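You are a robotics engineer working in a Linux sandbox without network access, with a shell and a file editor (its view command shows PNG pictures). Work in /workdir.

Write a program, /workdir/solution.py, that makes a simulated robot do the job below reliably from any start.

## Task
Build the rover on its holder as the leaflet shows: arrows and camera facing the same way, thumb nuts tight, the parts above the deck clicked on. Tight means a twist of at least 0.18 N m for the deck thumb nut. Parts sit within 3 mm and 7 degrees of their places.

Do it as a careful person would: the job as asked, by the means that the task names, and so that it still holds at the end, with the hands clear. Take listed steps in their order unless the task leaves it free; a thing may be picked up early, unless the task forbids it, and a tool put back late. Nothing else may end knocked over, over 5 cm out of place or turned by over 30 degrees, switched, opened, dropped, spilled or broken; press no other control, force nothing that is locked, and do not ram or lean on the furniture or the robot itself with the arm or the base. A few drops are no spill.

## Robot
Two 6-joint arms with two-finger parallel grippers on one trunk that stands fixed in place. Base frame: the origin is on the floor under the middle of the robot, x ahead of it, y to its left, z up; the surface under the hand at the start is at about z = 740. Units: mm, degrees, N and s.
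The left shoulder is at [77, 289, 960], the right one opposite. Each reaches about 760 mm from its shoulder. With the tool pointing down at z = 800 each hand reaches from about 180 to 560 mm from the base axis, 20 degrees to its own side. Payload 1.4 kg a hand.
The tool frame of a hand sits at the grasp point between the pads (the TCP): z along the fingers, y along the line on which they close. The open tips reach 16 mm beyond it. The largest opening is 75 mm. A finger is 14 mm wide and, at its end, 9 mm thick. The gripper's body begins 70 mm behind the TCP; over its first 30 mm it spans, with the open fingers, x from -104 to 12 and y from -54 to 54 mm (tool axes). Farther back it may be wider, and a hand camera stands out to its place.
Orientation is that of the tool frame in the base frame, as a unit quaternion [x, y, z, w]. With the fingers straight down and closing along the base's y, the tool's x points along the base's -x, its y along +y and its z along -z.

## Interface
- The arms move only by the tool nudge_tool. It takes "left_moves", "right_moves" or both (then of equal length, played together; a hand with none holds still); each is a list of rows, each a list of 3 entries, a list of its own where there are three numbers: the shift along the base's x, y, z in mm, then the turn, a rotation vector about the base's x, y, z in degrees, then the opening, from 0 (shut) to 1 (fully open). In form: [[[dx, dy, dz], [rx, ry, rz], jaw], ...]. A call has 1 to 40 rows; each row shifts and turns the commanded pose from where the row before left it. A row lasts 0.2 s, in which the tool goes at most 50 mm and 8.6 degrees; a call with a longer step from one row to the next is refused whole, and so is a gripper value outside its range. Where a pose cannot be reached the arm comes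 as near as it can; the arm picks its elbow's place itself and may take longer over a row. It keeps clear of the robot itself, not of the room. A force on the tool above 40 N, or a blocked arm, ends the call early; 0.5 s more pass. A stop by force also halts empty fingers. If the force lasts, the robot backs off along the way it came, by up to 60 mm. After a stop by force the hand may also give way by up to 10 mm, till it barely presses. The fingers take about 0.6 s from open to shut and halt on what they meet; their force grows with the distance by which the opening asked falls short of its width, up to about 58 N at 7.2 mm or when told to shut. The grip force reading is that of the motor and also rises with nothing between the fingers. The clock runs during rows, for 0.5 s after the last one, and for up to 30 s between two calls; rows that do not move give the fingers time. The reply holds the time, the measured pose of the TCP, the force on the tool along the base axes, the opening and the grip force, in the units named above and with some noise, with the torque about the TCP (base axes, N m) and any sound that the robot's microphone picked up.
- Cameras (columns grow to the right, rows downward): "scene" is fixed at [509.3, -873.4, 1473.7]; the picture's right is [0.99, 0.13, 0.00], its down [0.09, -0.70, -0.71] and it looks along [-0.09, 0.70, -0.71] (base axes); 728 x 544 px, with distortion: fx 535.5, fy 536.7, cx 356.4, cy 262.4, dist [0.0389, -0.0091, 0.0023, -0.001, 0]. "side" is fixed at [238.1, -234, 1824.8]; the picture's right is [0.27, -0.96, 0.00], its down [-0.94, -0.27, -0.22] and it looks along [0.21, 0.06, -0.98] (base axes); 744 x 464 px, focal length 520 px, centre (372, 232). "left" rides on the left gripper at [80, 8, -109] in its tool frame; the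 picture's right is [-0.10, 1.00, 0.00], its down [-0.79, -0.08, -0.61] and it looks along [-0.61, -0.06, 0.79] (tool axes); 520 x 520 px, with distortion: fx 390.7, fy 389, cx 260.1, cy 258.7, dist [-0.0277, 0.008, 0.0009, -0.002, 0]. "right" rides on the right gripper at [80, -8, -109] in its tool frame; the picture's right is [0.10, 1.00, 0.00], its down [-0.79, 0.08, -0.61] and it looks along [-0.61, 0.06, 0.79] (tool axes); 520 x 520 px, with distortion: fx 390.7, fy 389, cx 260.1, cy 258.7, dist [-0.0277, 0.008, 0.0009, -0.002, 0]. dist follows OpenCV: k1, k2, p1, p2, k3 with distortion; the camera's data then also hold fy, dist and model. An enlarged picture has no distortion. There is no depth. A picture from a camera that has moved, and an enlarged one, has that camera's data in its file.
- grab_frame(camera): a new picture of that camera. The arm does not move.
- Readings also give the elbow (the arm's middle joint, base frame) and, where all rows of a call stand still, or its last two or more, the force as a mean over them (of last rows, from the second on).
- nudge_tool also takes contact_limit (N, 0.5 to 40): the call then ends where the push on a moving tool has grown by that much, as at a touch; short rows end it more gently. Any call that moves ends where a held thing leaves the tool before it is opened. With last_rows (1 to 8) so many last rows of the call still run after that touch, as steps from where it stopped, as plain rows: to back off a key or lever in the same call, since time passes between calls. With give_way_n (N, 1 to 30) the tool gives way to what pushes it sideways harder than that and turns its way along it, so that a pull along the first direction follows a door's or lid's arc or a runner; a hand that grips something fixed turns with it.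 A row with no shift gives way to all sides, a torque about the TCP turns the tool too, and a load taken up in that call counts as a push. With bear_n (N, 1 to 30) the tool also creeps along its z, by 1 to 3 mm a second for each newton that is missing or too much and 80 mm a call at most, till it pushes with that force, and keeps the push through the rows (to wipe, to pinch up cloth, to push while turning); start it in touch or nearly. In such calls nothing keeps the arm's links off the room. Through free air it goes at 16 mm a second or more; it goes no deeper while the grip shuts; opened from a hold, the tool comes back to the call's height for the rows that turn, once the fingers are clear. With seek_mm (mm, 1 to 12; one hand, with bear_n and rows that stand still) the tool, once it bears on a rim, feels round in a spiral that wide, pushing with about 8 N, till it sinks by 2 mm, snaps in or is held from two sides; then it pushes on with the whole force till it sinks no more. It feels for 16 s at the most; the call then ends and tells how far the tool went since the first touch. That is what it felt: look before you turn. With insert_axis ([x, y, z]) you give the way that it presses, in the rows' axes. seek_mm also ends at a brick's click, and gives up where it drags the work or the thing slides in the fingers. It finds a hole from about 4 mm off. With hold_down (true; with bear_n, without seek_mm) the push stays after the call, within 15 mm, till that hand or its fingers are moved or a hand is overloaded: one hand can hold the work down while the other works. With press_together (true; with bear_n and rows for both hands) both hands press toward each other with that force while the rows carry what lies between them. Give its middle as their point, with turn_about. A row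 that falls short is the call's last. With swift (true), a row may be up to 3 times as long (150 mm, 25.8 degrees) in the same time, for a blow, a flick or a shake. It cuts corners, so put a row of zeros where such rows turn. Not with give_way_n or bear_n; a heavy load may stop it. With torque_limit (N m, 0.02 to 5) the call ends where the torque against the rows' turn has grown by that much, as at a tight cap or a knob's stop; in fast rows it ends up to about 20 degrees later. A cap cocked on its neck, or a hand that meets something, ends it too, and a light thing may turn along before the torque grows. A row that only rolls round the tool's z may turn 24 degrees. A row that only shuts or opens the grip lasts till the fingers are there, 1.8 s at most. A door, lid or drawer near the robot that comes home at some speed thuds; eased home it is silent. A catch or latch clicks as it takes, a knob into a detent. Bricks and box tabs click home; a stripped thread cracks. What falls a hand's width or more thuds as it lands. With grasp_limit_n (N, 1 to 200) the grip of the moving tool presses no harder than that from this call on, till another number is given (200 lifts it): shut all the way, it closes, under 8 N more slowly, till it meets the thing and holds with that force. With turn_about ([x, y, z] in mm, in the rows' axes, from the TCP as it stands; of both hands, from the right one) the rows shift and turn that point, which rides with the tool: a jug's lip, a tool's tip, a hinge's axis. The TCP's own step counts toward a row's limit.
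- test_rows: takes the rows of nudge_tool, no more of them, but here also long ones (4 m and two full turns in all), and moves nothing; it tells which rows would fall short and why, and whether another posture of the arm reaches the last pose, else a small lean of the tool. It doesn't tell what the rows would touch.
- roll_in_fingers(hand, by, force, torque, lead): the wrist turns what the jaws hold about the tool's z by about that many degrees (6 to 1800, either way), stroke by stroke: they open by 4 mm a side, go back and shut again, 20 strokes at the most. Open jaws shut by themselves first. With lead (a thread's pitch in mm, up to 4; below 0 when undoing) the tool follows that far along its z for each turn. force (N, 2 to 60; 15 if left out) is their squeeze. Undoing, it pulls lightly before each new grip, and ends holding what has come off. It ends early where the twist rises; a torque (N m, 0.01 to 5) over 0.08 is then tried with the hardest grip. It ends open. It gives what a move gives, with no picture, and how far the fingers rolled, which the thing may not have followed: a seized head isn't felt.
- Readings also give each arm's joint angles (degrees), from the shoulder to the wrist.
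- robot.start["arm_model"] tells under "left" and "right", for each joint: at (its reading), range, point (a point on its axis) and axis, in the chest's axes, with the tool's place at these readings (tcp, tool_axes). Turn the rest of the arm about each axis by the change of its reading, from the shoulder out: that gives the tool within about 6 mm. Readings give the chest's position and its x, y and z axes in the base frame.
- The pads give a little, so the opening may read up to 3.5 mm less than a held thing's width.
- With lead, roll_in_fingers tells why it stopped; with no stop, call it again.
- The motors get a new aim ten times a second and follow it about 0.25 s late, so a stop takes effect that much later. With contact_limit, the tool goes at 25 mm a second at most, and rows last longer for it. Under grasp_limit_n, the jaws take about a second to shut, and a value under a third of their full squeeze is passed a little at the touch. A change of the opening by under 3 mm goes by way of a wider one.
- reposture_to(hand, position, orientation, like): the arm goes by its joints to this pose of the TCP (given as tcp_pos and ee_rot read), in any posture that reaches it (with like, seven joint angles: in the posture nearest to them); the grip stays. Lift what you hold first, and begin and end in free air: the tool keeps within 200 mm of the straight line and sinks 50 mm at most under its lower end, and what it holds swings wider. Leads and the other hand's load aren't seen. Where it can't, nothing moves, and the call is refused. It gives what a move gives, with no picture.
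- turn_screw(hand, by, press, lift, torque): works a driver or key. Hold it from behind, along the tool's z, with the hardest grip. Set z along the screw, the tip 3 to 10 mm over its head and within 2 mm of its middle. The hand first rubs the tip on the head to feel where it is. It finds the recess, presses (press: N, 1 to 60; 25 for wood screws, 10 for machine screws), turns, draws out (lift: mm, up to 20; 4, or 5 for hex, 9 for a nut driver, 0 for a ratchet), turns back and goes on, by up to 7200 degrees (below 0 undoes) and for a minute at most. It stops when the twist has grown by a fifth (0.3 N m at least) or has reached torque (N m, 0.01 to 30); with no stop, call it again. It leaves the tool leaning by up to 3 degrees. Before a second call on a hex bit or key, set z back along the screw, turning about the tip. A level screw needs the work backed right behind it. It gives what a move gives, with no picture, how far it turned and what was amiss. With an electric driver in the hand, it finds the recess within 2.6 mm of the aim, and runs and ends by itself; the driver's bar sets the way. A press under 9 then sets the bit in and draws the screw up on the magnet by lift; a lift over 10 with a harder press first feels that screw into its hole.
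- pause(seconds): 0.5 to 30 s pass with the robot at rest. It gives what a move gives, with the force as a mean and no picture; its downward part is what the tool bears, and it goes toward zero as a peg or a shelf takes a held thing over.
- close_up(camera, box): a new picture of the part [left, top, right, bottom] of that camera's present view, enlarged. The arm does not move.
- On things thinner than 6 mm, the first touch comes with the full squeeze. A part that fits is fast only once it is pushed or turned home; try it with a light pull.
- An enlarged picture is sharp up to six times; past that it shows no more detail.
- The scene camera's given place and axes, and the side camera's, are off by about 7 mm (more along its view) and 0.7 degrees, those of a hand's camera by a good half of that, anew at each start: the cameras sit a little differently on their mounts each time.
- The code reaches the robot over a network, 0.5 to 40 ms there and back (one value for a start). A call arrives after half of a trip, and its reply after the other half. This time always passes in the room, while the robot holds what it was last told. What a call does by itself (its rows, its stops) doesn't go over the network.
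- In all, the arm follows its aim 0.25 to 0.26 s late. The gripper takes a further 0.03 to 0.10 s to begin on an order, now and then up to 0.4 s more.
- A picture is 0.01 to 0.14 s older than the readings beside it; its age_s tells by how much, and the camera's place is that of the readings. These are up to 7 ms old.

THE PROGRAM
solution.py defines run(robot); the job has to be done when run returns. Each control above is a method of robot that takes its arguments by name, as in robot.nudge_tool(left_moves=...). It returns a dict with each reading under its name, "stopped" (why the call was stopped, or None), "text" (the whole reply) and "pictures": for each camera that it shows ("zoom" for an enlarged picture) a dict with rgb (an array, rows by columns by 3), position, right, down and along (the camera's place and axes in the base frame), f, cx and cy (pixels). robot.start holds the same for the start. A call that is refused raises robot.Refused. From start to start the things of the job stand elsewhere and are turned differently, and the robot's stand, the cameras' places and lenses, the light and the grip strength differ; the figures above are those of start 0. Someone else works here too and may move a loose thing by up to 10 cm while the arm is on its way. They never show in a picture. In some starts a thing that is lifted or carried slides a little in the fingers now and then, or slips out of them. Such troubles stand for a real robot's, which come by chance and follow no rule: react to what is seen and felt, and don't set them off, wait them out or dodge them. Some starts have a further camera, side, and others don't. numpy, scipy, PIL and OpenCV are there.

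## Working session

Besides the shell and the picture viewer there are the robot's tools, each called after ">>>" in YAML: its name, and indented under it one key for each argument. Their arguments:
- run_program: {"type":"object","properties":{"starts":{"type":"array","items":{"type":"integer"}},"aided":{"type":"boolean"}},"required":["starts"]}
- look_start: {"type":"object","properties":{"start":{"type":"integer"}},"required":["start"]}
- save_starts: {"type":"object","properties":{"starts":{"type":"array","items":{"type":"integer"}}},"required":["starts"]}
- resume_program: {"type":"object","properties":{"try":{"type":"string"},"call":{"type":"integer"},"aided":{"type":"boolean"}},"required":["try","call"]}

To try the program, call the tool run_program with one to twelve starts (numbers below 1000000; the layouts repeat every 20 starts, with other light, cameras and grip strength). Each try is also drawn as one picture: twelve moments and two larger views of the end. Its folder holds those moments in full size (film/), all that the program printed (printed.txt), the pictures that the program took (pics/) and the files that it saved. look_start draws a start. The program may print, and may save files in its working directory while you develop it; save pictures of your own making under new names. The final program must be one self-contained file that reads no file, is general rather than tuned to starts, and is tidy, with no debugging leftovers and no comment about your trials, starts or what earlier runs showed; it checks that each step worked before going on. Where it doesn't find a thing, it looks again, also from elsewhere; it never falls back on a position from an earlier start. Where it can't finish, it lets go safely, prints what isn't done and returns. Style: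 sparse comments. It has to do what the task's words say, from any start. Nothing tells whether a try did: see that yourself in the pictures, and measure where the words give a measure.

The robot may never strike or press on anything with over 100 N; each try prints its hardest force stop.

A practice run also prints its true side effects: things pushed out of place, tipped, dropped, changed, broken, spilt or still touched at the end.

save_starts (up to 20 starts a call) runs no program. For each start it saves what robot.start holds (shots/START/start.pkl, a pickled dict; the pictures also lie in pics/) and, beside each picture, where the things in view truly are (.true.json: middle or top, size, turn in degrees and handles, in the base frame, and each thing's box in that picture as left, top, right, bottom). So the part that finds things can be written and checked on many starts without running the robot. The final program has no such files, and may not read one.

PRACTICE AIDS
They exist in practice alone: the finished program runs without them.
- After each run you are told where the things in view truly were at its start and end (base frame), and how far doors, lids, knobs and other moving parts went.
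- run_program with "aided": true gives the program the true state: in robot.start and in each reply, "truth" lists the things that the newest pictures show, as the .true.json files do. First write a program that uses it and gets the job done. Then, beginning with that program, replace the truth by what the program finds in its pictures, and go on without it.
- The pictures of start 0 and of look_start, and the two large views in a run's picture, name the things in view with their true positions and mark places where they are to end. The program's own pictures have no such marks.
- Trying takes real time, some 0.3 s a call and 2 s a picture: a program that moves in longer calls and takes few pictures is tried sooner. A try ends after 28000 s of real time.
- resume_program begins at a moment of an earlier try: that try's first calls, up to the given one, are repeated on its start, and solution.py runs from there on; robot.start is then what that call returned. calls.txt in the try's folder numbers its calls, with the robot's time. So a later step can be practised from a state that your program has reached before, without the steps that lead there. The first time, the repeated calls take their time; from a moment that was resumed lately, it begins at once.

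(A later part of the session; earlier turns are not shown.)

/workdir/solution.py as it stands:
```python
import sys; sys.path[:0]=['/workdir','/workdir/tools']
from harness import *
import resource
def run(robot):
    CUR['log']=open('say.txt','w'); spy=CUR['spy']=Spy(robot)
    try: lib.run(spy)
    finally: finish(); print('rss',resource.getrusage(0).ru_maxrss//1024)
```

>>> run_program:
  starts: [340,341,342,343,344,345,346,347,348,349]

```text
start 340: the program ran to its end; ended at 1808 s after 825 calls; force stops 0; side effects: none; picture: runs/046_start340/film.png
truly, at the start (base frame, mm): wheel drive middle [602.0, -36.0, 762.0], turned 57.0 degrees; wheel drive middle [769.0, 126.0, 762.0], turned 153.0 degrees; wheel drive middle [491.0, 265.0, 762.0], turned -90.0 degrees; battery pack middle [438.0, 43.0, 752.0], turned 3.0 degrees; deck spacer middle [351.0, 229.0, 760.0], turned -176.0 degrees; deck spacer middle [403.0, 236.0, 760.0], turned -6.0 degrees; deck spacer middle [315.0, -41.0, 760.0], turned -93.0 degrees; rover deck middle [420.0, -382.0, 754.0], turned -90.0 degrees; deck thumb nut middle [424.0, 120.0, 747.0], turned -153.0 degrees; deck thumb nut middle [628.0, 153.0, 747.0], turned -157.0 degrees; deck thumb nut middle [356.0, 163.0, 747.0], turned 174.0 degrees; driver board middle [381.0, -216.0, 749.0], turned -120.0 degrees; camera mast middle [581.0, -304.0, 787.0], turned 101.0 degrees; mast camera middle [601.0, -439.0, 763.0], turned 86.0 degrees; stop button middle [536.0, -548.0, 755.0], turned -112.0 degrees; rover chassis middle [450.0, -130.0, 793.0], turned -90.0 degrees
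truly, at the end (base frame, mm): wheel drive middle [541.0, -122.0, 782.0], turned 0.0 degrees; wheel drive middle [417.0, -209.0, 782.0], turned -121.0 degrees; wheel drive middle [404.0, -59.0, 782.0], turned 119.0 degrees; battery pack middle [451.0, -130.0, 782.0], turned 90.0 degrees; deck spacer middle [498.0, -206.0, 790.0], turned -57.0 degrees; deck spacer middle [498.0, -55.0, 790.0], turned -22.0 degrees; deck spacer middle [367.0, -130.0, 790.0], turned 136.0 degrees; rover deck middle [450.0, -130.0, 823.0], turned -90.0 degrees; deck thumb nut middle [497.0, -205.0, 822.0], turned -132.0 degrees; deck thumb nut middle [498.0, -55.0, 822.0], turned 177.0 degrees; deck thumb nut middle [367.0, -130.0, 822.0], turned 100.0 degrees; driver board middle [506.0, -130.0, 828.0], turned 90.0 degrees; camera mast middle [450.0, -130.0, 863.0], turned -90.0 degrees; mast camera middle [450.0, -130.0, 923.0], turned -90.0 degrees; stop button middle [432.0, -180.0, 831.0], turned -177.0 degrees; rover chassis middle [450.0, -130.0, 793.0], turned -90.0 degrees
The rover is built.
calls 825 cpu 63
rss 370

start 341: the program ran to its end; ended at 1629 s after 749 calls; force stops 0; side effects: none; picture: runs/046_start341/film.png
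truly, at the start (base frame, mm): wheel drive middle [471.0, 313.0, 762.0], turned 142.0 degrees; wheel drive middle [505.0, 175.0, 762.0], turned -18.0 degrees; wheel drive middle [625.0, 325.0, 762.0], turned 27.0 degrees; battery pack middle [402.0, 150.0, 752.0], turned -96.0 degrees; deck spacer middle [381.0, 301.0, 760.0], turned 57.0 degrees; deck spacer middle [321.0, -143.0, 760.0], turned 103.0 degrees; deck spacer middle [456.0, 93.0, 760.0], turned -100.0 degrees; rover deck middle [425.0, -425.0, 754.0], turned -84.0 degrees; deck thumb nut middle [512.0, 20.0, 747.0], turned -69.0 degrees; deck thumb nut middle [339.0, 24.0, 747.0], turned -2.0 degrees; deck thumb nut middle [697.0, -167.0, 747.0], turned -17.0 degrees; driver board middle [614.0, -277.0, 749.0], turned 63.0 degrees; camera mast middle [605.0, -375.0, 787.0], turned -7.0 degrees; mast camera middle [726.0, -422.0, 763.0], turned -168.0 degrees; stop button middle [532.0, -590.0, 755.0], turned 27.0 degrees; rover chassis middle [450.0, -130.0, 793.0], turned -90.0 degrees
truly, at the end (base frame, mm): wheel drive middle [404.0, -58.0, 782.0], turned 120.0 degrees; wheel drive middle [417.0, -208.0, 782.0], turned -120.0 degrees; wheel drive middle [541.0, -122.0, 782.0], turned 0.0 degrees; battery pack middle [450.0, -129.0, 782.0], turned -90.0 degrees; deck spacer middle [498.0, -54.0, 790.0], turned -176.0 degrees; deck spacer middle [367.0, -128.0, 790.0], turned 66.0 degrees; deck spacer middle [496.0, -205.0, 790.0], turned -179.0 degrees; rover deck middle [449.0, -129.0, 823.0], turned -91.0 degrees; deck thumb nut middle [497.0, -205.0, 822.0], turned 161.0 degrees; deck thumb nut middle [367.0, -129.0, 822.0], turned 69.0 degrees; deck thumb nut middle [498.0, -54.0, 822.0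], turned -12.0 degrees; driver board middle [505.0, -130.0, 828.0], turned 89.0 degrees; camera mast middle [449.0, -129.0, 863.0], turned 0.0 degrees; mast camera middle [449.0, -129.0, 923.0], turned -90.0 degrees; stop button middle [431.0, -179.0, 831.0], turned 3.0 degrees; rover chassis middle [450.0, -129.0, 793.0], turned -90.0 degrees
The rover is built.
calls 749 cpu 64
rss 352

start 342: the program ran to its end; ended at 1646 s after 766 calls; force stops 0; side effects: none; picture: runs/046_start342/film.png
truly, at the start (base frame, mm): wheel drive middle [512.0, 142.0, 762.0], turned 122.0 degrees; wheel drive middle [671.0, 218.0, 762.0], turned 17.0 degrees; wheel drive middle [528.0, 253.0, 762.0], turned 96.0 degrees; battery pack middle [415.0, 70.0, 752.0], turned -79.0 degrees; deck spacer middle [413.0, 224.0, 760.0], turned 170.0 degrees; deck spacer middle [515.0, 325.0, 760.0], turned 53.0 degrees; deck spacer middle [429.0, 315.0, 760.0], turned -57.0 degrees; rover deck middle [434.0, -439.0, 754.0], turned -21.0 degrees; deck thumb nut middle [360.0, -21.0, 747.0], turned -150.0 degrees; deck thumb nut middle [349.0, 44.0, 747.0], turned 104.0 degrees; deck thumb nut middle [510.0, 18.0, 747.0], turned 11.0 degrees; driver board middle [600.0, -33.0, 749.0], turned -153.0 degrees; camera mast middle [727.0, -414.0, 787.0], turned -103.0 degrees; mast camera middle [658.0, -315.0, 763.0], turned 120.0 degrees; stop button middle [648.0, -426.0, 755.0], turned -54.0 degrees; servo driver box middle [444.0, 790.0, 748.0], turned -15.0 degrees
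truly, at the end (base frame, mm): wheel drive middle [417.0, -209.0, 782.0], turned -121.0 degrees; wheel drive middle [540.0, -122.0, 782.0], turned 0.0 degrees; wheel drive middle [404.0, -58.0, 782.0], turned 120.0 degrees; battery pack middle [450.0, -130.0, 782.0], turned -90.0 degrees; deck spacer middle [367.0, -129.0, 790.0], turned -151.0 degrees; deck spacer middle [497.0, -205.0, 790.0], turned 75.0 degrees; deck spacer middle [498.0, -54.0, 790.0], turned -75.0 degrees; rover deck middle [450.0, -130.0, 823.0], turned -91.0 degrees; deck thumb nut middle [367.0, -129.0, 822.0], turned -43.0 degrees; deck thumb nut middle [497.0, -205.0, 822.0], turned 124.0 degrees; deck thumb nut middle [498.0, -54.0, 822.0], turned 60.0 degrees; driver board middle [506.0, -130.0, 828.0], turned -91.0 degrees; camera mast middle [450.0, -130.0, 863.0], turned -91.0 degrees; mast camera middle [449.0, -130.0, 923.0], turned -91.0 degrees; stop button middle [431.0, -179.0, 831.0], turned -176.0 degrees; rover chassis middle [450.0, -129.0, 793.0], turned -90.0 degrees
The rover is built.
calls 766 cpu 68
rss 364

start 343: the program ran to its end; ended at 1668 s after 784 calls; force stops 0; side effects: none; picture: runs/046_start343/film.png
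truly, at the start (base frame, mm): wheel drive middle [545.0, 186.0, 766.0], turned 142.0 degrees; wheel drive middle [478.0, 14.0, 762.0], turned -6.0 degrees; wheel drive middle [589.0, -274.0, 762.0], turned 166.0 degrees; battery pack middle [311.0, -84.0, 752.0], turned -180.0 degrees; deck spacer middle [275.0, -10.0, 760.0], turned 62.0 degrees; deck spacer middle [690.0, 64.0, 760.0], turned 51.0 degrees; deck spacer middle [356.0, 36.0, 760.0], turned 67.0 degrees; rover deck middle [386.0, -483.0, 754.0], turned -87.0 degrees; deck thumb nut middle [346.0, 127.0, 747.0], turned -115.0 degrees; deck thumb nut middle [277.0, 151.0, 747.0], turned 131.0 degrees; deck thumb nut middle [522.0, 266.0, 747.0], turned 4.0 degrees; driver board middle [567.0, -363.0, 749.0], turned -127.0 degrees; camera mast middle [541.0, -556.0, 787.0], turned 178.0 degrees; mast camera middle [486.0, -717.0, 763.0], turned 138.0 degrees; stop button middle [735.0, -569.0, 755.0], turned -7.0 degrees; servo driver box middle [394.0, 690.0, 748.0], turned -15.0 degrees
truly, at the end (base frame, mm): wheel drive middle [491.0, -222.0, 782.0], turned 0.0 degrees; wheel drive middle [354.0, -159.0, 782.0], turned 120.0 degrees; wheel drive middle [367.0, -309.0, 782.0], turned -120.0 degrees; battery pack middle [400.0, -229.0, 782.0], turned 90.0 degrees; deck spacer middle [317.0, -229.0, 790.0], turned -23.0 degrees; deck spacer middle [448.0, -155.0, 790.0], turned -155.0 degrees; deck spacer middle [447.0, -306.0, 790.0], turned -24.0 degrees; rover deck middle [400.0, -230.0, 823.0], turned -90.0 degrees; deck thumb nut middle [447.0, -305.0, 822.0], turned 159.0 degrees; deck thumb nut middle [317.0, -230.0, 822.0], turned -89.0 degrees; deck thumb nut middle [448.0, -155.0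, 822.0], turned 122.0 degrees; driver board middle [456.0, -231.0, 828.0], turned 89.0 degrees; camera mast middle [400.0, -230.0, 863.0], turned 179.0 degrees; mast camera middle [399.0, -230.0, 923.0], turned -90.0 degrees; stop button middle [381.0, -280.0, 831.0], turned 1.0 degrees; rover chassis middle [400.0, -230.0, 793.0], turned -90.0 degrees
The rover is built.
calls 784 cpu 68
rss 369

start 344: the program ran to its end; ended at 1736 s after 860 calls; force stops 0; side effects: none; picture: runs/046_start344/film.png
truly, at the start (base frame, mm): wheel drive middle [538.0, 274.0, 762.0], turned -37.0 degrees; wheel drive middle [532.0, -119.0, 762.0], turned -58.0 degrees; wheel drive middle [714.0, 57.0, 772.0], turned 137.0 degrees; battery pack middle [668.0, 164.0, 752.0], turned -123.0 degrees; deck spacer middle [704.0, 219.0, 760.0], turned 9.0 degrees; deck spacer middle [594.0, 85.0, 760.0], turned -161.0 degrees; deck spacer middle [440.0, 199.0, 760.0], turned 72.0 degrees; rover deck middle [258.0, -173.0, 754.0], turned -135.0 degrees; deck thumb nut middle [630.0, 214.0, 747.0], turned -68.0 degrees; deck thumb nut middle [365.0, 147.0, 747.0], turned 98.0 degrees; deck thumb nut middle [702.0, 300.0, 747.0], turned 41.0 degrees; driver board middle [215.0, -429.0, 749.0], turned -104.0 degrees; camera mast middle [426.0, -447.0, 787.0], turned -69.0 degrees; mast camera middle [337.0, -385.0, 763.0], turned -55.0 degrees; stop button middle [436.0, -225.0, 755.0], turned -57.0 degrees; rover chassis middle [438.0, 14.0, 793.0], turned -135.0 degrees
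truly, at the end (base frame, mm): wheel drive middle [457.0, 97.0, 782.0], turned 75.0 degrees; wheel drive middle [360.0, -18.0, 782.0], turned -165.0 degrees; wheel drive middle [508.0, -45.0, 782.0], turned -46.0 degrees; battery pack middle [439.0, 14.0, 782.0], turned -136.0 degrees; deck spacer middle [526.0, 33.0, 790.0], turned 57.0 degrees; deck spacer middle [418.0, -73.0, 790.0], turned -179.0 degrees; deck spacer middle [381.0, 73.0, 790.0], turned -55.0 degrees; rover deck middle [439.0, 14.0, 823.0], turned -135.0 degrees; deck thumb nut middle [418.0, -72.0, 822.0], turned -104.0 degrees; deck thumb nut middle [380.0, 73.0, 822.0], turned 61.0 degrees; deck thumb nut middle [526.0, 34.0, 822.0], turned 45.0 degrees; driver board middle [479.0, -26.0, 828.0], turned 45.0 degrees; camera mast middle [439.0, 14.0, 863.0], turned -45.0 degrees; mast camera middle [439.0, 14.0, 923.0], turned -135.0 degrees; stop button middle [391.0, -8.0, 831.0], turned 47.0 degrees
The rover is built.
calls 860 cpu 68
rss 378

start 345: the program ran to its end; ended at 1700 s after 772 calls; force stops 0; side effects: none; picture: runs/046_start345/film.png
truly, at the start (base frame, mm): wheel drive middle [509.0, 196.0, 762.0], turned -112.0 degrees; wheel drive middle [664.0, 162.0, 771.0], turned 36.0 degrees; wheel drive middle [656.0, -51.0, 762.0], turned -17.0 degrees; battery pack middle [562.0, 338.0, 752.0], turned 17.0 degrees; deck spacer middle [432.0, 220.0, 760.0], turned -177.0 degrees; deck spacer middle [325.0, -131.0, 760.0], turned 73.0 degrees; deck spacer middle [533.0, 98.0, 760.0], turned -173.0 degrees; rover deck middle [389.0, -399.0, 754.0], turned 13.0 degrees; deck thumb nut middle [329.0, 109.0, 747.0], turned 103.0 degrees;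 deck thumb nut middle [380.0, 158.0, 747.0], turned -91.0 degrees; deck thumb nut middle [423.0, 362.0, 747.0], turned 104.0 degrees; driver board middle [601.0, -251.0, 749.0], turned 72.0 degrees; camera mast middle [613.0, -410.0, 787.0], turned 1.0 degrees; mast camera middle [565.0, -443.0, 763.0], turned 85.0 degrees; stop button middle [516.0, -557.0, 755.0], turned 165.0 degrees; rover chassis middle [450.0, -130.0, 793.0], turned -90.0 degrees
truly, at the end (base frame, mm): wheel drive middle [404.0, -58.0, 782.0], turned 119.0 degrees; wheel drive middle [417.0, -208.0, 782.0], turned -120.0 degrees; wheel drive middle [541.0, -122.0, 782.0], turned 0.0 degrees; battery pack middle [450.0, -129.0, 782.0], turned -91.0 degrees; deck spacer middle [497.0, -205.0, 790.0], turned -69.0 degrees; deck spacer middle [367.0, -129.0, 790.0], turned -148.0 degrees; deck spacer middle [498.0, -54.0, 790.0], turned 108.0 degrees; rover deck middle [450.0, -130.0, 823.0], turned -90.0 degrees; deck thumb nut middle [367.0, -129.0, 822.0], turned 42.0 degrees; deck thumb nut middle [497.0, -205.0, 822.0], turned -93.0 degrees; deck thumb nut middle [498.0, -55.0, 822.0], turned 157.0 degrees; driver board middle [506.0, -130.0, 828.0], turned 90.0 degrees; camera mast middle [450.0, -130.0, 863.0], turned -1.0 degrees; mast camera middle [450.0, -130.0, 923.0], turned -90.0 degrees; stop button middle [432.0, -179.0, 831.0], turned -176.0 degrees; rover chassis middle [450.0, -130.0, 793.0], turned -90.0 degrees
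The rover is built.
calls 772 cpu 63
rss 360

start 346: the program ran to its end; ended at 1923 s after 899 calls; force stops 0; side effects: none; picture: runs/046_start346/film.png
truly, at the start (base frame, mm): wheel drive middle [569.0, 314.0, 762.0], turned -75.0 degrees; wheel drive middle [540.0, 115.0, 765.0], turned 104.0 degrees; wheel drive middle [643.0, -48.0, 762.0], turned -171.0 degrees; battery pack middle [422.0, 293.0, 752.0], turned 64.0 degrees; deck spacer middle [371.0, 96.0, 760.0], turned -118.0 degrees; deck spacer middle [399.0, 223.0, 760.0], turned -133.0 degrees; deck spacer middle [332.0, -4.0, 760.0], turned 5.0 degrees; rover deck middle [442.0, -445.0, 754.0], turned -99.0 degrees; deck thumb nut middle [339.0, -146.0, 747.0], turned -81.0 degrees; deck thumb nut middle [387.0, 145.0, 747.0], turned 136.0 degrees; deck thumb nut middle [383.0, -66.0, 747.0], turned 126.0 degrees; driver board middle [599.0, -180.0, 749.0], turned -41.0 degrees; camera mast middle [672.0, -187.0, 787.0], turned 90.0 degrees; mast camera middle [603.0, -492.0, 763.0], turned -147.0 degrees; stop button middle [612.0, -369.0, 755.0], turned 171.0 degrees; rover chassis middle [450.0, -180.0, 793.0], turned -90.0 degrees
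truly, at the end (base frame, mm): wheel drive middle [540.0, -172.0, 782.0], turned 0.0 degrees; wheel drive middle [403.0, -108.0, 782.0], turned 120.0 degrees; wheel drive middle [417.0, -259.0, 782.0], turned -120.0 degrees; battery pack middle [449.0, -179.0, 782.0], turned 90.0 degrees; deck spacer middle [496.0, -255.0, 790.0], turned -158.0 degrees; deck spacer middle [497.0, -105.0, 790.0], turned -17.0 degrees; deck spacer middle [366.0, -179.0, 790.0], turned -116.0 degrees; rover deck middle [450.0, -180.0, 823.0], turned -90.0 degrees; deck thumb nut middle [497.0, -255.0, 822.0], turned -25.0 degrees; deck thumb nut middle [498.0, -105.0, 822.0], turned 172.0 degrees; deck thumb nut middle [367.0, -179.0, 822.0], turned 156.0 degrees; driver board middle [506.0, -181.0, 828.0], turned -90.0 degrees; camera mast middle [450.0, -180.0, 863.0], turned 89.0 degrees; mast camera middle [449.0, -180.0, 923.0], turned -90.0 degrees; stop button middle [431.0, -230.0, 831.0], turned 4.0 degrees; rover chassis middle [450.0, -180.0, 793.0], turned -90.0 degrees
The rover is built.
calls 899 cpu 95
rss 380

start 347: the program crashed; ended at 3338 s after 1451 calls; force stops 0; side effects: rv camera is still touched; picture: runs/046_start347/film.png
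truly, at the start (base frame, mm): wheel drive middle [638.0, 328.0, 762.0], turned -131.0 degrees; wheel drive middle [504.0, 151.0, 762.0], turned 146.0 degrees; wheel drive middle [759.0, 128.0, 762.0], turned -91.0 degrees; battery pack middle [452.0, 40.0, 752.0], turned -24.0 degrees; deck spacer middle [419.0, 320.0, 760.0], turned -102.0 degrees; deck spacer middle [354.0, 275.0, 760.0], turned -46.0 degrees; deck spacer middle [408.0, 150.0, 760.0], turned 97.0 degrees; rover deck middle [406.0, -397.0, 754.0], turned -88.0 degrees; deck thumb nut middle [533.0, 21.0, 747.0], turned -48.0 degrees; deck thumb nut middle [353.0, 179.0, 747.0], turned -105.0 degrees; deck thumb nut middle [527.0, 278.0, 747.0], turned 174.0 degrees; driver board middle [580.0, -331.0, 749.0], turned -83.0 degrees; camera mast middle [485.0, -591.0, 787.0], turned -149.0 degrees; mast camera middle [649.0, -63.0, 763.0], turned -116.0 degrees; stop button middle [641.0, -479.0, 755.0], turned -33.0 degrees; rover chassis middle [450.0, -130.0, 793.0], turned -90.0 degrees
truly, at the end (base frame, mm): wheel drive middle [418.0, -208.0, 782.0], turned -120.0 degrees; wheel drive middle [404.0, -58.0, 782.0], turned 120.0 degrees; wheel drive middle [541.0, -122.0, 782.0], turned 0.0 degrees; battery pack middle [451.0, -129.0, 782.0], turned -90.0 degrees; deck spacer middle [498.0, -54.0, 790.0], turned 35.0 degrees; deck spacer middle [367.0, -130.0, 790.0], turned -74.0 degrees; deck spacer middle [498.0, -205.0, 790.0], turned -94.0 degrees; rover deck middle [451.0, -130.0, 823.0], turned -90.0 degrees; deck thumb nut middle [498.0, -54.0, 822.0], turned 35.0 degrees; deck thumb nut middle [367.0, -130.0, 822.0], turned 57.0 degrees; deck thumb nut middle [498.0, -205.0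, 822.0], turned 18.0 degrees; driver board middle [507.0, -130.0, 828.0], turned 90.0 degrees; camera mast middle [451.0, -130.0, 863.0], turned -90.0 degrees; mast camera middle [47.0, -97.0, 163.0], turned 36.0 degrees; stop button middle [433.0, -180.0, 831.0], turned 4.0 degrees; blue filament spool middle [854.0, 320.0, 772.0], turned -73.0 degrees
Interrupted: a camera lies where no hand can take it
calls 1451 cpu 440
rss 541
dev budget

start 348: the program ran to its end; ended at 1514 s after 666 calls; force stops 0; side effects: none; picture: runs/046_start348/film.png
truly, at the start (base frame, mm): wheel drive middle [408.0, 254.0, 762.0], turned -89.0 degrees; wheel drive middle [509.0, 118.0, 762.0], turned 145.0 degrees; wheel drive middle [698.0, 14.0, 762.0], turned -23.0 degrees; battery pack middle [489.0, -49.0, 752.0], turned -174.0 degrees; deck spacer middle [417.0, 187.0, 760.0], turned -63.0 degrees; deck spacer middle [331.0, 14.0, 760.0], turned -60.0 degrees; deck spacer middle [320.0, -256.0, 760.0], turned 31.0 degrees; rover deck middle [406.0, -577.0, 754.0], turned -179.0 degrees; deck thumb nut middle [584.0, 255.0, 747.0], turned -71.0 degrees; deck thumb nut middle [380.0, 23.0, 747.0], turned 61.0 degrees; deck thumb nut middle [347.0, 92.0, 747.0], turned 107.0 degrees; driver board middle [522.0, -425.0, 749.0], turned 79.0 degrees; camera mast middle [594.0, -128.0, 787.0], turned -173.0 degrees; mast camera middle [578.0, -686.0, 763.0], turned -137.0 degrees; stop button middle [433.0, -425.0, 755.0], turned -80.0 degrees; rover chassis middle [450.0, -230.0, 793.0], turned -90.0 degrees
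truly, at the end (base frame, mm): wheel drive middle [404.0, -159.0, 782.0], turned 120.0 degrees; wheel drive middle [417.0, -309.0, 782.0], turned -120.0 degrees; wheel drive middle [540.0, -223.0, 782.0], turned 0.0 degrees; battery pack middle [450.0, -230.0, 782.0], turned -90.0 degrees; deck spacer middle [498.0, -155.0, 790.0], turned -162.0 degrees; deck spacer middle [366.0, -229.0, 790.0], turned -155.0 degrees; deck spacer middle [496.0, -305.0, 790.0], turned 179.0 degrees; rover deck middle [449.0, -229.0, 823.0], turned -90.0 degrees; deck thumb nut middle [498.0, -155.0, 822.0], turned 25.0 degrees; deck thumb nut middle [497.0, -305.0, 822.0], turned 33.0 degrees; deck thumb nut middle [367.0, -229.0, 822.0], turned -104.0 degrees; driver board middle [505.0, -230.0, 828.0], turned 90.0 degrees; camera mast middle [449.0, -229.0, 863.0], turned 89.0 degrees; mast camera middle [449.0, -229.0, 923.0], turned -89.0 degrees; stop button middle [431.0, -279.0, 831.0], turned 93.0 degrees; rover chassis middle [450.0, -230.0, 793.0], turned -90.0 degrees
The rover is built.
calls 666 cpu 60
rss 373

start 349: the program ran to its end; ended at 1867 s after 877 calls; force stops 0; side effects: none; picture: runs/046_start349/film.png
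truly, at the start (base frame, mm): wheel drive middle [438.0, 381.0, 762.0], turned 151.0 degrees; wheel drive middle [539.0, 375.0, 762.0], turned 63.0 degrees; wheel drive middle [647.0, 140.0, 772.0], turned 3.0 degrees; battery pack middle [422.0, 175.0, 752.0], turned -109.0 degrees; deck spacer middle [420.0, 51.0, 760.0], turned 30.0 degrees; deck spacer middle [562.0, 181.0, 760.0], turned -33.0 degrees; deck spacer middle [382.0, 97.0, 760.0], turned 64.0 degrees; rover deck middle [441.0, -372.0, 754.0], turned 2.0 degrees; deck thumb nut middle [434.0, -5.0, 747.0], turned 69.0 degrees; deck thumb nut middle [339.0, 245.0, 747.0], turned -159.0 degrees; deck thumb nut middle [509.0, 91.0, 747.0], turned -59.0 degrees; driver board middle [548.0, -3.0, 749.0], turned 179.0 degrees; camera mast middle [644.0, -429.0, 787.0], turned -178.0 degrees; mast camera middle [617.0, -264.0, 763.0], turned -6.0 degrees; stop button middle [640.0, -543.0, 755.0], turned -25.0 degrees; rover chassis middle [450.0, -130.0, 793.0], turned -90.0 degrees
truly, at the end (base frame, mm): wheel drive middle [404.0, -58.0, 782.0], turned 120.0 degrees; wheel drive middle [418.0, -208.0, 782.0], turned -120.0 degrees; wheel drive middle [541.0, -122.0, 782.0], turned 0.0 degrees; battery pack middle [450.0, -129.0, 782.0], turned -90.0 degrees; deck spacer middle [499.0, -54.0, 790.0], turned 81.0 degrees; deck spacer middle [497.0, -205.0, 790.0], turned -159.0 degrees; deck spacer middle [367.0, -129.0, 790.0], turned -174.0 degrees; rover deck middle [451.0, -129.0, 823.0], turned -90.0 degrees; deck thumb nut middle [367.0, -129.0, 822.0], turned 58.0 degrees; deck thumb nut middle [497.0, -205.0, 822.0], turned 162.0 degrees; deck thumb nut middle [498.0, -54.0, 822.0],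 turned -9.0 degrees; driver board middle [507.0, -130.0, 828.0], turned -90.0 degrees; camera mast middle [451.0, -129.0, 863.0], turned -90.0 degrees; mast camera middle [450.0, -129.0, 923.0], turned -90.0 degrees; stop button middle [433.0, -179.0, 831.0], turned -178.0 degrees; rover chassis middle [450.0, -130.0, 793.0], turned -90.0 degrees
The rover is built.
calls 877 cpu 92
rss 371
```

```bash
cd /workdir; ls; wc -l src/*.py tools/tidy_045.py solution.py; df -h . | tail -1; cp tools/tidy_045.py solution.py; python3 tools/digest.py 046_start347 | head -150
```

```text
__pycache__
dev
lib.py
pics
py
resume.txt
runs
shots
solution.py
src
start0
tools
v
    89 src/10_base.py
   137 src/20_shape.py
   149 src/25_parts.py
   256 src/30_fit.py
   168 src/35_table.py
   316 src/40_arm.py
   167 src/45_world.py
   446 src/50_plan.py
    55 src/55_steps.py
   146 src/60_survey.py
   118 src/65_seek.py
   210 src/70_skills.py
   232 src/75_fit_in.py
   190 src/80_main.py
  2641 tools/tidy_045.py
     7 solution.py
  5327 total
/dev/vda        252G   26G   56G  32% /
##### 046_start347
???
66 t138 aside camera r:ggg C1 h LOST ??
86 t177 battery r s0 c0.8 8/8:<heard: thud, thud, thud> gone(camera) ggg C-1 hvrrrrh!
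112 t228 drive l s1 c1.4 2/22:gg C-1 hvh!
132 t262 drive l sN c3.4 34/33:ggg C-0 hv
150 t291 drive r s2 c0.8 4/15:ggggg C-1 hvh!
178 t335 drag drive l:
187 t353 drive l sN c5.4 41/42:gg C0 <stopped in row 7 (left hand)> LOST ?
199 t371 drive l sN c5.7 42/42:gg C0 hv
214 t397 drive r s0 c1.4 27/8:gg C-1 hvh!
233 t431 spacer l s0 c1.2 13/15:ggg C-2 hvvvvvh!
258 t479 spacer r s1 c1.3 16/15:ggg C-2 hvvvvvh!
284 t526 spacer l sN c0.8 1/0:gg C-2 hv
302 t556 spacer r s2 c0.5 8/8:ggg C-2 hvvvrrvvh! I
334 t615 deck r s0 c0.3 1/0:gg C-1 hvvh!
354 t651 nut r s0 c1.6 15/15:ggg C-2 hvvvp1ooooooooTttttttttt
432 t898 nut l sN c1.1 0/0:gg C-2 hv
449 t928 nut r s1 c0.4 0/0:ggg C-2 hvvvp0oooooooTttttooTttttttttttttt
542 t1207 nut r s2 c3.0 24/22:ggg C-2 hvvvrrrrp-0oooooooooTttttooTtttttt
642 t1499 button r sN c2.6 30/30:gggg C-1 hv
661 t1526 button r s0 c0.4 0/0:ggg<stopped in row 1 (right hand> C-1 hvvvvvvvvvvvvvvvvvvv*
700 t1590 board r s0 c0.7 0/0:gg C-2 hvvvr*r
721 t1629 mast r s0 c0.2 7/8:ggg C-1 hvvvv*??????
784 t1746 camera l sN c6.7 14/0: LOST 
797 t1772 camera l sN c8.7 35/22: LOST ????????????
839 t1880 camera l sN c9.1 22/4: LOST 
852 t1907 drag camera l: LOST ?????????????
896 t2024 camera l sN c8.8 21/4: LOST ?
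911 t2058 drag camera l: LOST ?????????????
955 t2166 camera l sN c7.8 20/0: LOST ?
970 t2197 drag camera l: LOST ??????????????
1016 t2320 camera l sN c8.3 19/0: LOST ?
1031 t2348 drag camera l: LOST ??????????
1077 t2451 camera l sN c3.9 35/52:
1090 t2479 drag camera l: LOST ??????????????
1140 t2617 camera l sN c8.0 20/0: LOST ?
1155 t2647 drag camera l: LOST ??
1172 t2683 drag camera l: LOST ??????????
1215 t2778 camera l sN c3.9 35/52:
1228 t2807 drag camera l: LOST ?????????
1269 t2902 camera l sN c3.9 35/52: LOST ??<left hand out of reach, appr>???????
1309 t2984 camera l sN c3.1 34/52: LOST ?
1324 t3015 camera l sN c9.3 28/11: LOST 
1337 t3043 camera l sN c1.0 5/8: LOST ????????
1376 t3128 camera l sN c3.9 35/52:
1389 t3156 drag camera l: LOST  FAILED  I
1418 t3261 drag camera l: LOST ????
1449 t3335 drag camera l: LOST
```

```bash
cd /workdir; ls runs/046_start347 | head -30; sed -n 1,140p runs/046_start347/say.txt | cut -c1-220
```

```text
calls.pkl
calls.txt
ck1005.pkl
ck1021.pkl
ck1066.pkl
ck1079.pkl
ck112.pkl
ck1129.pkl
ck1144.pkl
ck1161.pkl
ck1204.pkl
ck1217.pkl
ck1258.pkl
ck1299.pkl
ck1314.pkl
ck132.pkl
ck1327.pkl
ck1365.pkl
ck1378.pkl
ck1391.pkl
ck1406.pkl
ck1408.pkl
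ck1439.pkl
ck150.pkl
ck175.pkl
ck187.pkl
ck199.pkl
ck214.pkl
ck233.pkl
ck258.pkl
59 noticed wheel drive [760.0 130.1 742.3] [0.0 0.3 1.0] 0.80 0.91
59 noticed wheel drive [656.9 342.0 747.4] [0.0 0.3 0.9] 0.90 0.94
59 noticed wheel drive [521.8 159.4 746.8] [0.0 0.3 0.9] 0.87 0.96
59 noticed battery [450.0 50.5 739.8] [0.0 0.0 1.0] 0.82 0.90
59 noticed mast [447.8 -589.5 740.1] [-0.0 0.0 1.0] 0.88 0.96
59 noticed driver board [557.6 -330.7 739.6] [-0.0 0.0 1.0] 0.60 0.76
59 noticed camera [641.9 -66.1 739.4] [-0.0 0.0 1.0] 0.72 0.91
59 noticed stop button [611.7 -485.0 739.1] [0.0 -0.0 1.0] 0.70 0.91
59 noticed thumb nut [530.8 26.4 739.6] [-0.0 0.0 1.0] 0.98 0.87
59 noticed thumb nut [360.3 195.5 739.8] [0.0 0.0 1.0] 0.97 0.88
59 noticed spacer [414.6 161.9 739.4] [0.0 -0.0 1.0] 0.90 0.98
59 noticed spacer [367.6 291.8 739.8] [0.0 0.0 1.0] 0.91 1.00
59 noticed spacer [436.7 333.4 739.5] [0.0 -0.0 1.0] 0.87 0.99
62 base [-0.7 0.8 0.4 0.2 0.1 0.0] 0.59 0.65
62 hunt thumb nut
64 hunt thumb nut
64 refit wheel drive [5.5 -11.6 5.1 -6.4 -1.3 0.7] 0.53 0.82 0.16
66 hunt thumb nut
66 refit wheel drive [1.8 3.3 -0.3 -0.4 0.0 0.1] 0.80 0.93 0.86
66 refit wheel drive [0.3 4.5 -5.0 7.0 -0.7 0.3] 0.73 0.98 0.26
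66 refit battery [0.0 0.0 0.6 0.0 0.0 0.0] 0.00 0.00 0.00
66 refit thumb nut [-0.0 0.0 0.4 0.0 0.0 0.0] 0.00 0.00 0.00
66 refit spacer [-4.7 0.7 -0.6 0.1 1.2 3.3] 0.85 0.96 0.96
66 refit spacer [-5.5 0.8 -0.1 0.5 1.4 2.9] 0.96 0.97 1.00
66 noticed thumb nut [538.2 285.4 740.9] [-0.0 0.0 1.0] 1.00 0.92
66 == aside camera [641.4 -65.9 762.4] right 3.98 [360.3 103.7 740.0] 137.70
70 refit camera [-0.7 -3.3 2.5 0.4 -0.7 0.9] 0.71 0.99 1.00
72 at grasp [5.3 -4.9 6.6 -3.0 -1.4 -2.1] 0.65 0.98 2.66
74 at grasp [-6.6 -3.2 -1.6 0.5 0.9 -0.2] 0.75 1.00 1.66
76 at grasp [1.6 0.5 -0.2 1.0 -1.3 1.3] 0.78 0.97 2.30
78 closed 0.90
81 hold [3.4 0.2 2.7 0.6 -1.5 0.0] 0.79 0.96 0.99
82 LOST camera [367.2 116.8 775.3]
84 hunt camera
84 refit wheel drive [0.4 -1.4 3.5 -6.2 1.5 1.3] 0.63 0.90 1.00
84 refit battery [1.7 -4.3 -0.8 -1.5 -0.0 0.2] 0.72 0.91 1.00
84 refit thumb nut [-2.9 2.4 0.7 0.5 -1.4 -3.7] 0.73 0.89 1.00
84 refit thumb nut [-0.7 5.8 0.2 -0.2 -0.0 -0.4] 0.52 0.85 0.97
84 refit spacer [5.3 8.8 -0.5 1.1 -0.4 -12.7] 0.66 0.99 1.00
84 aloft camera [429.7 -49.6 821.4] [0.2 0.9 -0.5] 0.41 0.46 0.48
86 hunt camera
86 refit battery [-0.5 6.0 2.2 0.3 1.1 0.2] 0.98 0.95 0.82
86 refit thumb nut [-2.4 -5.7 0.1 0.1 -0.1 -3.6] 0.96 0.89 1.00
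86 refit spacer [-3.1 -8.6 2.0 0.9 0.5 1.0] 0.93 1.00 1.00
86 refit spacer [-4.3 2.0 -0.5 1.9 0.5 8.4] 0.66 0.99 1.00
86 noticed camera [405.9 97.4 799.2] [-0.2 0.1 -1.0] 0.59 0.99
86 == battery [447.9 49.5 753.1] right seat 0 0.85 8.13 7.50 177.10 False
88 nudge_tool TEXT heard: thud, thud, thud
89 base [0.1 0.9 -0.5 0.1 0.0 -0.1] 0.63 0.32
89 refit battery [-3.7 -1.5 -2.3 -0.2 -0.5 0.0] 0.91 0.98 1.00
89 refit thumb nut [4.3 -3.3 -0.1 -0.1 -0.2 0.6] 0.87 0.89 1.00
89 refit wheel rest [9.9 -3.5 -0.8 -0.8 -0.1 0.3] 0.78 1.00 0.35
89 refit camera [-9.8 5.6 3.9 -7.2 -2.5 0.5] 0.03 0.00 1.00
89 gone camera [404.9 91.9 776.9]
91 base [-3.3 1.3 -0.6 0.1 -0.1 -0.3] 0.55 0.15
91 refit battery [1.5 0.2 1.4 -0.0 -0.1 0.3] 0.78 0.95 1.00
93 base [-1.2 0.0 -0.2 0.0 -0.1 -0.1] 0.67 0.07
93 at grasp [0.8 -2.6 17.3 0.1 0.7 0.2] 0.65 0.94 -0.54
95 at grasp [2.5 -2.7 -5.6 0.2 0.7 0.2] 0.63 0.95 -0.11
97 at grasp [-0.3 -0.2 0.8 -0.3 0.0 -0.6] 0.67 0.93 -0.22
99 closed -0.90
102 hold [0.5 -0.2 -1.1 0.1 -0.4 -0.3] 0.81 0.91 0.98
102 base [2.1 0.8 0.1 -0.3 0.0 0.2] 0.59 0.63
103    at [0.1 2.7 8.8 -0.2 -0.4 0.0]
104    rub [0.5 2.0 9.0] [-0.9 0.0 8.8]
105    rub [0.7 1.2 9.0] [1.4 0.0 8.8]
106    rub [-0.9 1.1 7.9] [-1.9 0.0 8.8]
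107    rub [0.2 -2.1 1.5] [2.4 0.0 8.8]
109 hold [0.7 -0.2 -1.3 0.1 -0.2 -0.3] 0.80 0.86 0.98
109 base [1.9 1.0 -0.1 -0.2 0.1 0.1] 0.57 0.63
109 seated [-1.4 -0.2 1.6 0.3 0.5 0.4]
112 == wheel drive [507.2 161.0 763.0] left seat 1 1.38 1.89 22.50 228.10 False
117 refit wheel drive [-1.5 -2.1 1.3 -0.9 -0.8 -1.4] 0.89 0.97 1.00
117 refit wheel rest [1.9 4.6 0.9 0.3 0.3 -0.4] 0.75 0.97 0.82
119 at grasp [-2.3 0.0 14.6 -0.2 -0.5 0.4] 0.85 0.98 0.00
121 at grasp [-1.5 -0.7 -1.7 0.1 -0.2 0.2] 0.83 0.98 0.00
123 closed -0.80
126 hold [-1.4 -0.0 -1.9 0.1 -0.1 0.0] 0.78 0.97 0.99
126 base [0.1 -0.2 0.5 0.1 -0.1 0.0] 0.69 0.42
127    at [-0.9 -1.1 2.2 -0.4 0.6 -0.2]
129 hold [-1.2 0.1 -2.6 -0.2 -0.6 -0.1] 0.79 0.97 0.98
129 base [-1.1 -1.0 1.0 -0.2 -0.0 -0.2] 0.69 0.35
129 seated [-0.1 0.2 1.3 -0.6 0.4 0.2]
132 == wheel drive [652.2 328.0 764.7] left seat None 3.41 33.59 33.16 261.80 False
134 refit wheel drive [-0.1 -1.4 0.4 0.1 0.3 -0.2] 0.84 0.99 1.00
136 at grasp [10.2 0.4 17.1 -0.3 -0.1 0.0] 0.73 0.98 0.00
138 at grasp [-3.6 -1.1 -3.1 0.3 -0.2 -0.2] 0.76 0.97 0.00
140 at grasp [0.1 -0.4 1.5 0.1 0.0 -0.0] 0.75 0.98 0.00
142 closed -0.30
146 hold [0.5 -0.1 2.7 -0.0 -0.6 -0.5] 0.70 0.93 0.95
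147    at [7.6 -9.1 5.0 -2.7 -0.5 -0.1]
150 == wheel drive [367.6 70.9 762.0] right seat 2 0.75 4.34 15.00 290.60 False
154 refit wheel drive [-0.1 4.8 -1.4 0.4 -0.1 -0.2] 0.77 0.95 1.00
156 at grasp [-1.6 1.7 17.6 -0.2 -0.0 -0.0] 0.75 0.97 0.00
158 at grasp [-1.0 -1.8 6.9 0.7 -0.0 0.0] 0.78 0.96 0.00
160 at grasp [-2.6 -2.3 5.6 0.5 -0.0 0.2] 0.78 0.97 -0.22
162 at grasp [-4.4 -2.5 4.1 0.7 -0.6 -0.0] 0.78 0.98 -0.97
164 at grasp [-4.3 -2.1 2.3 0.6 -0.6 -0.0] 0.74 0.97 0.00
166 closed -0.80
169 hold [-2.5 -0.0 5.4 0.5 1.3 -0.5] 0.71 0.98 0.99
169 base [-1.9 -1.3 0.9 -0.1 0.1 0.3] 0.66 0.41
170    at [-0.4 0.7 1.0 -0.2 0.1 -0.0]
172 hold [-2.1 -0.0 4.4 0.5 0.8 -0.5] 0.73 0.98 0.99
172 base [-2.2 -1.6 0.5 -0.2 0.3 0.5] 0.72 0.37
172 seated [0.7 0.4 1.7 -0.5 0.1 -0.2]
178 == drag wheel drive [767.9 119.1 758.5] left [14.0 79.2 45.0 5.5 104.3 98.1] [-77.3 20.7 0.0] 335.30
180 refit wheel drive [6.4 -1.0 3.9 1.0 1.7 -0.4] 0.81 0.97 1.00
182 refit wheel drive [-0.6 0.5 0.6 -0.0 0.2 -0.1] 0.83 0.98 0.98
184 pressed [-0.1 -1.2 1.5]
185 dragged [-70.5 39.0 1.1] [-69.3 40.0 0.0]
187 refit wheel drive [8.7 -3.9 0.8 0.1 -0.3 -0.3] 0.84 0.94 1.00
187 refit wheel rest [2.7 0.5 0.3 0.3 -0.3 0.4] 0.92 1.00 0.56
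187 == wheel drive [683.0 165.4 762.8] left seat None 5.41 41.32 41.53 352.80 False
189 refit wheel drive [-0.4 0.5 0.3 -0.4 -0.4 -0.2] 0.77 0.89 0.96
191 at grasp [0.0 -0.3 19.1 0.3 -0.1 0.1] 0.78 0.84 0.00
193 at grasp [1.0 0.4 0.6 -0.0 -0.0 0.3] 0.79 0.82 0.00
195 closed 0.20
196 nudge_tool TEXT stopped in row 7 (left hand): the held thing left the tool; the commanded pose is now the measured one
197 LOST wheel drive [687.9 161.5 810.4]
199 hunt wheel drive
199 noticed wheel drive [695.3 162.2 745.9] [-0.0 0.3 0.9] 0.74 0.85
199 == wheel drive [705.4 154.3 762.6] left seat None 5.65 41.79 41.53 371.40 False
201 refit wheel drive [4.1 -3.4 1.6 -0.6 -0.8 -0.1] 0.74 0.88 1.00
203 at grasp [-2.8 -2.4 21.0 -3.8 -2.1 -5.2] 0.74 0.80 0.00
205 at grasp [0.5 0.1 1.0 -0.6 -0.4 -0.4] 0.78 0.83 0.00
207 closed 0.30
210 hold [0.4 0.2 1.0 -0.2 -0.9 -0.2] 0.82 0.84 1.00
211    at [6.1 -4.8 3.9 1.8 0.2 0.3]
214 == wheel drive [366.1 75.2 762.0] right seat 0 1.37 26.84 7.50 397.10 False
218 refit wheel drive [3.0 -1.1 2.3 -0.2 0.1 0.2] 0.65 0.82 1.00
220 at grasp [7.4 2.1 15.3 0.0 -0.6 -0.3] 0.67 0.80 0.00
222 at grasp [-0.9 0.4 0.8 -0.0 -0.5 -0.3] 0.63 0.80 0.00
224 closed -0.80
227 hold [-1.1 0.2 0.3 -0.2 0.2 -0.7] 0.50 0.66 0.89
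227 base [-0.3 1.3 1.2 0.1 -0.2 0.2] 0.62 0.40
228    at [0.6 0.6 1.0 0.1 0.3 -0.2]
230 hold [-0.4 -0.1 -0.3 -0.4 0.3 -0.9] 0.52 0.62 0.85
230 base [-0.2 1.4 -0.1 0.2 -0.1 0.2] 0.64 0.34
230 seated [-0.5 -0.6 0.1 -0.0 0.1 -0.1]
233 == spacer [363.1 293.0 759.2] left seat 0 1.25 12.83 15.00 431.30 False
```

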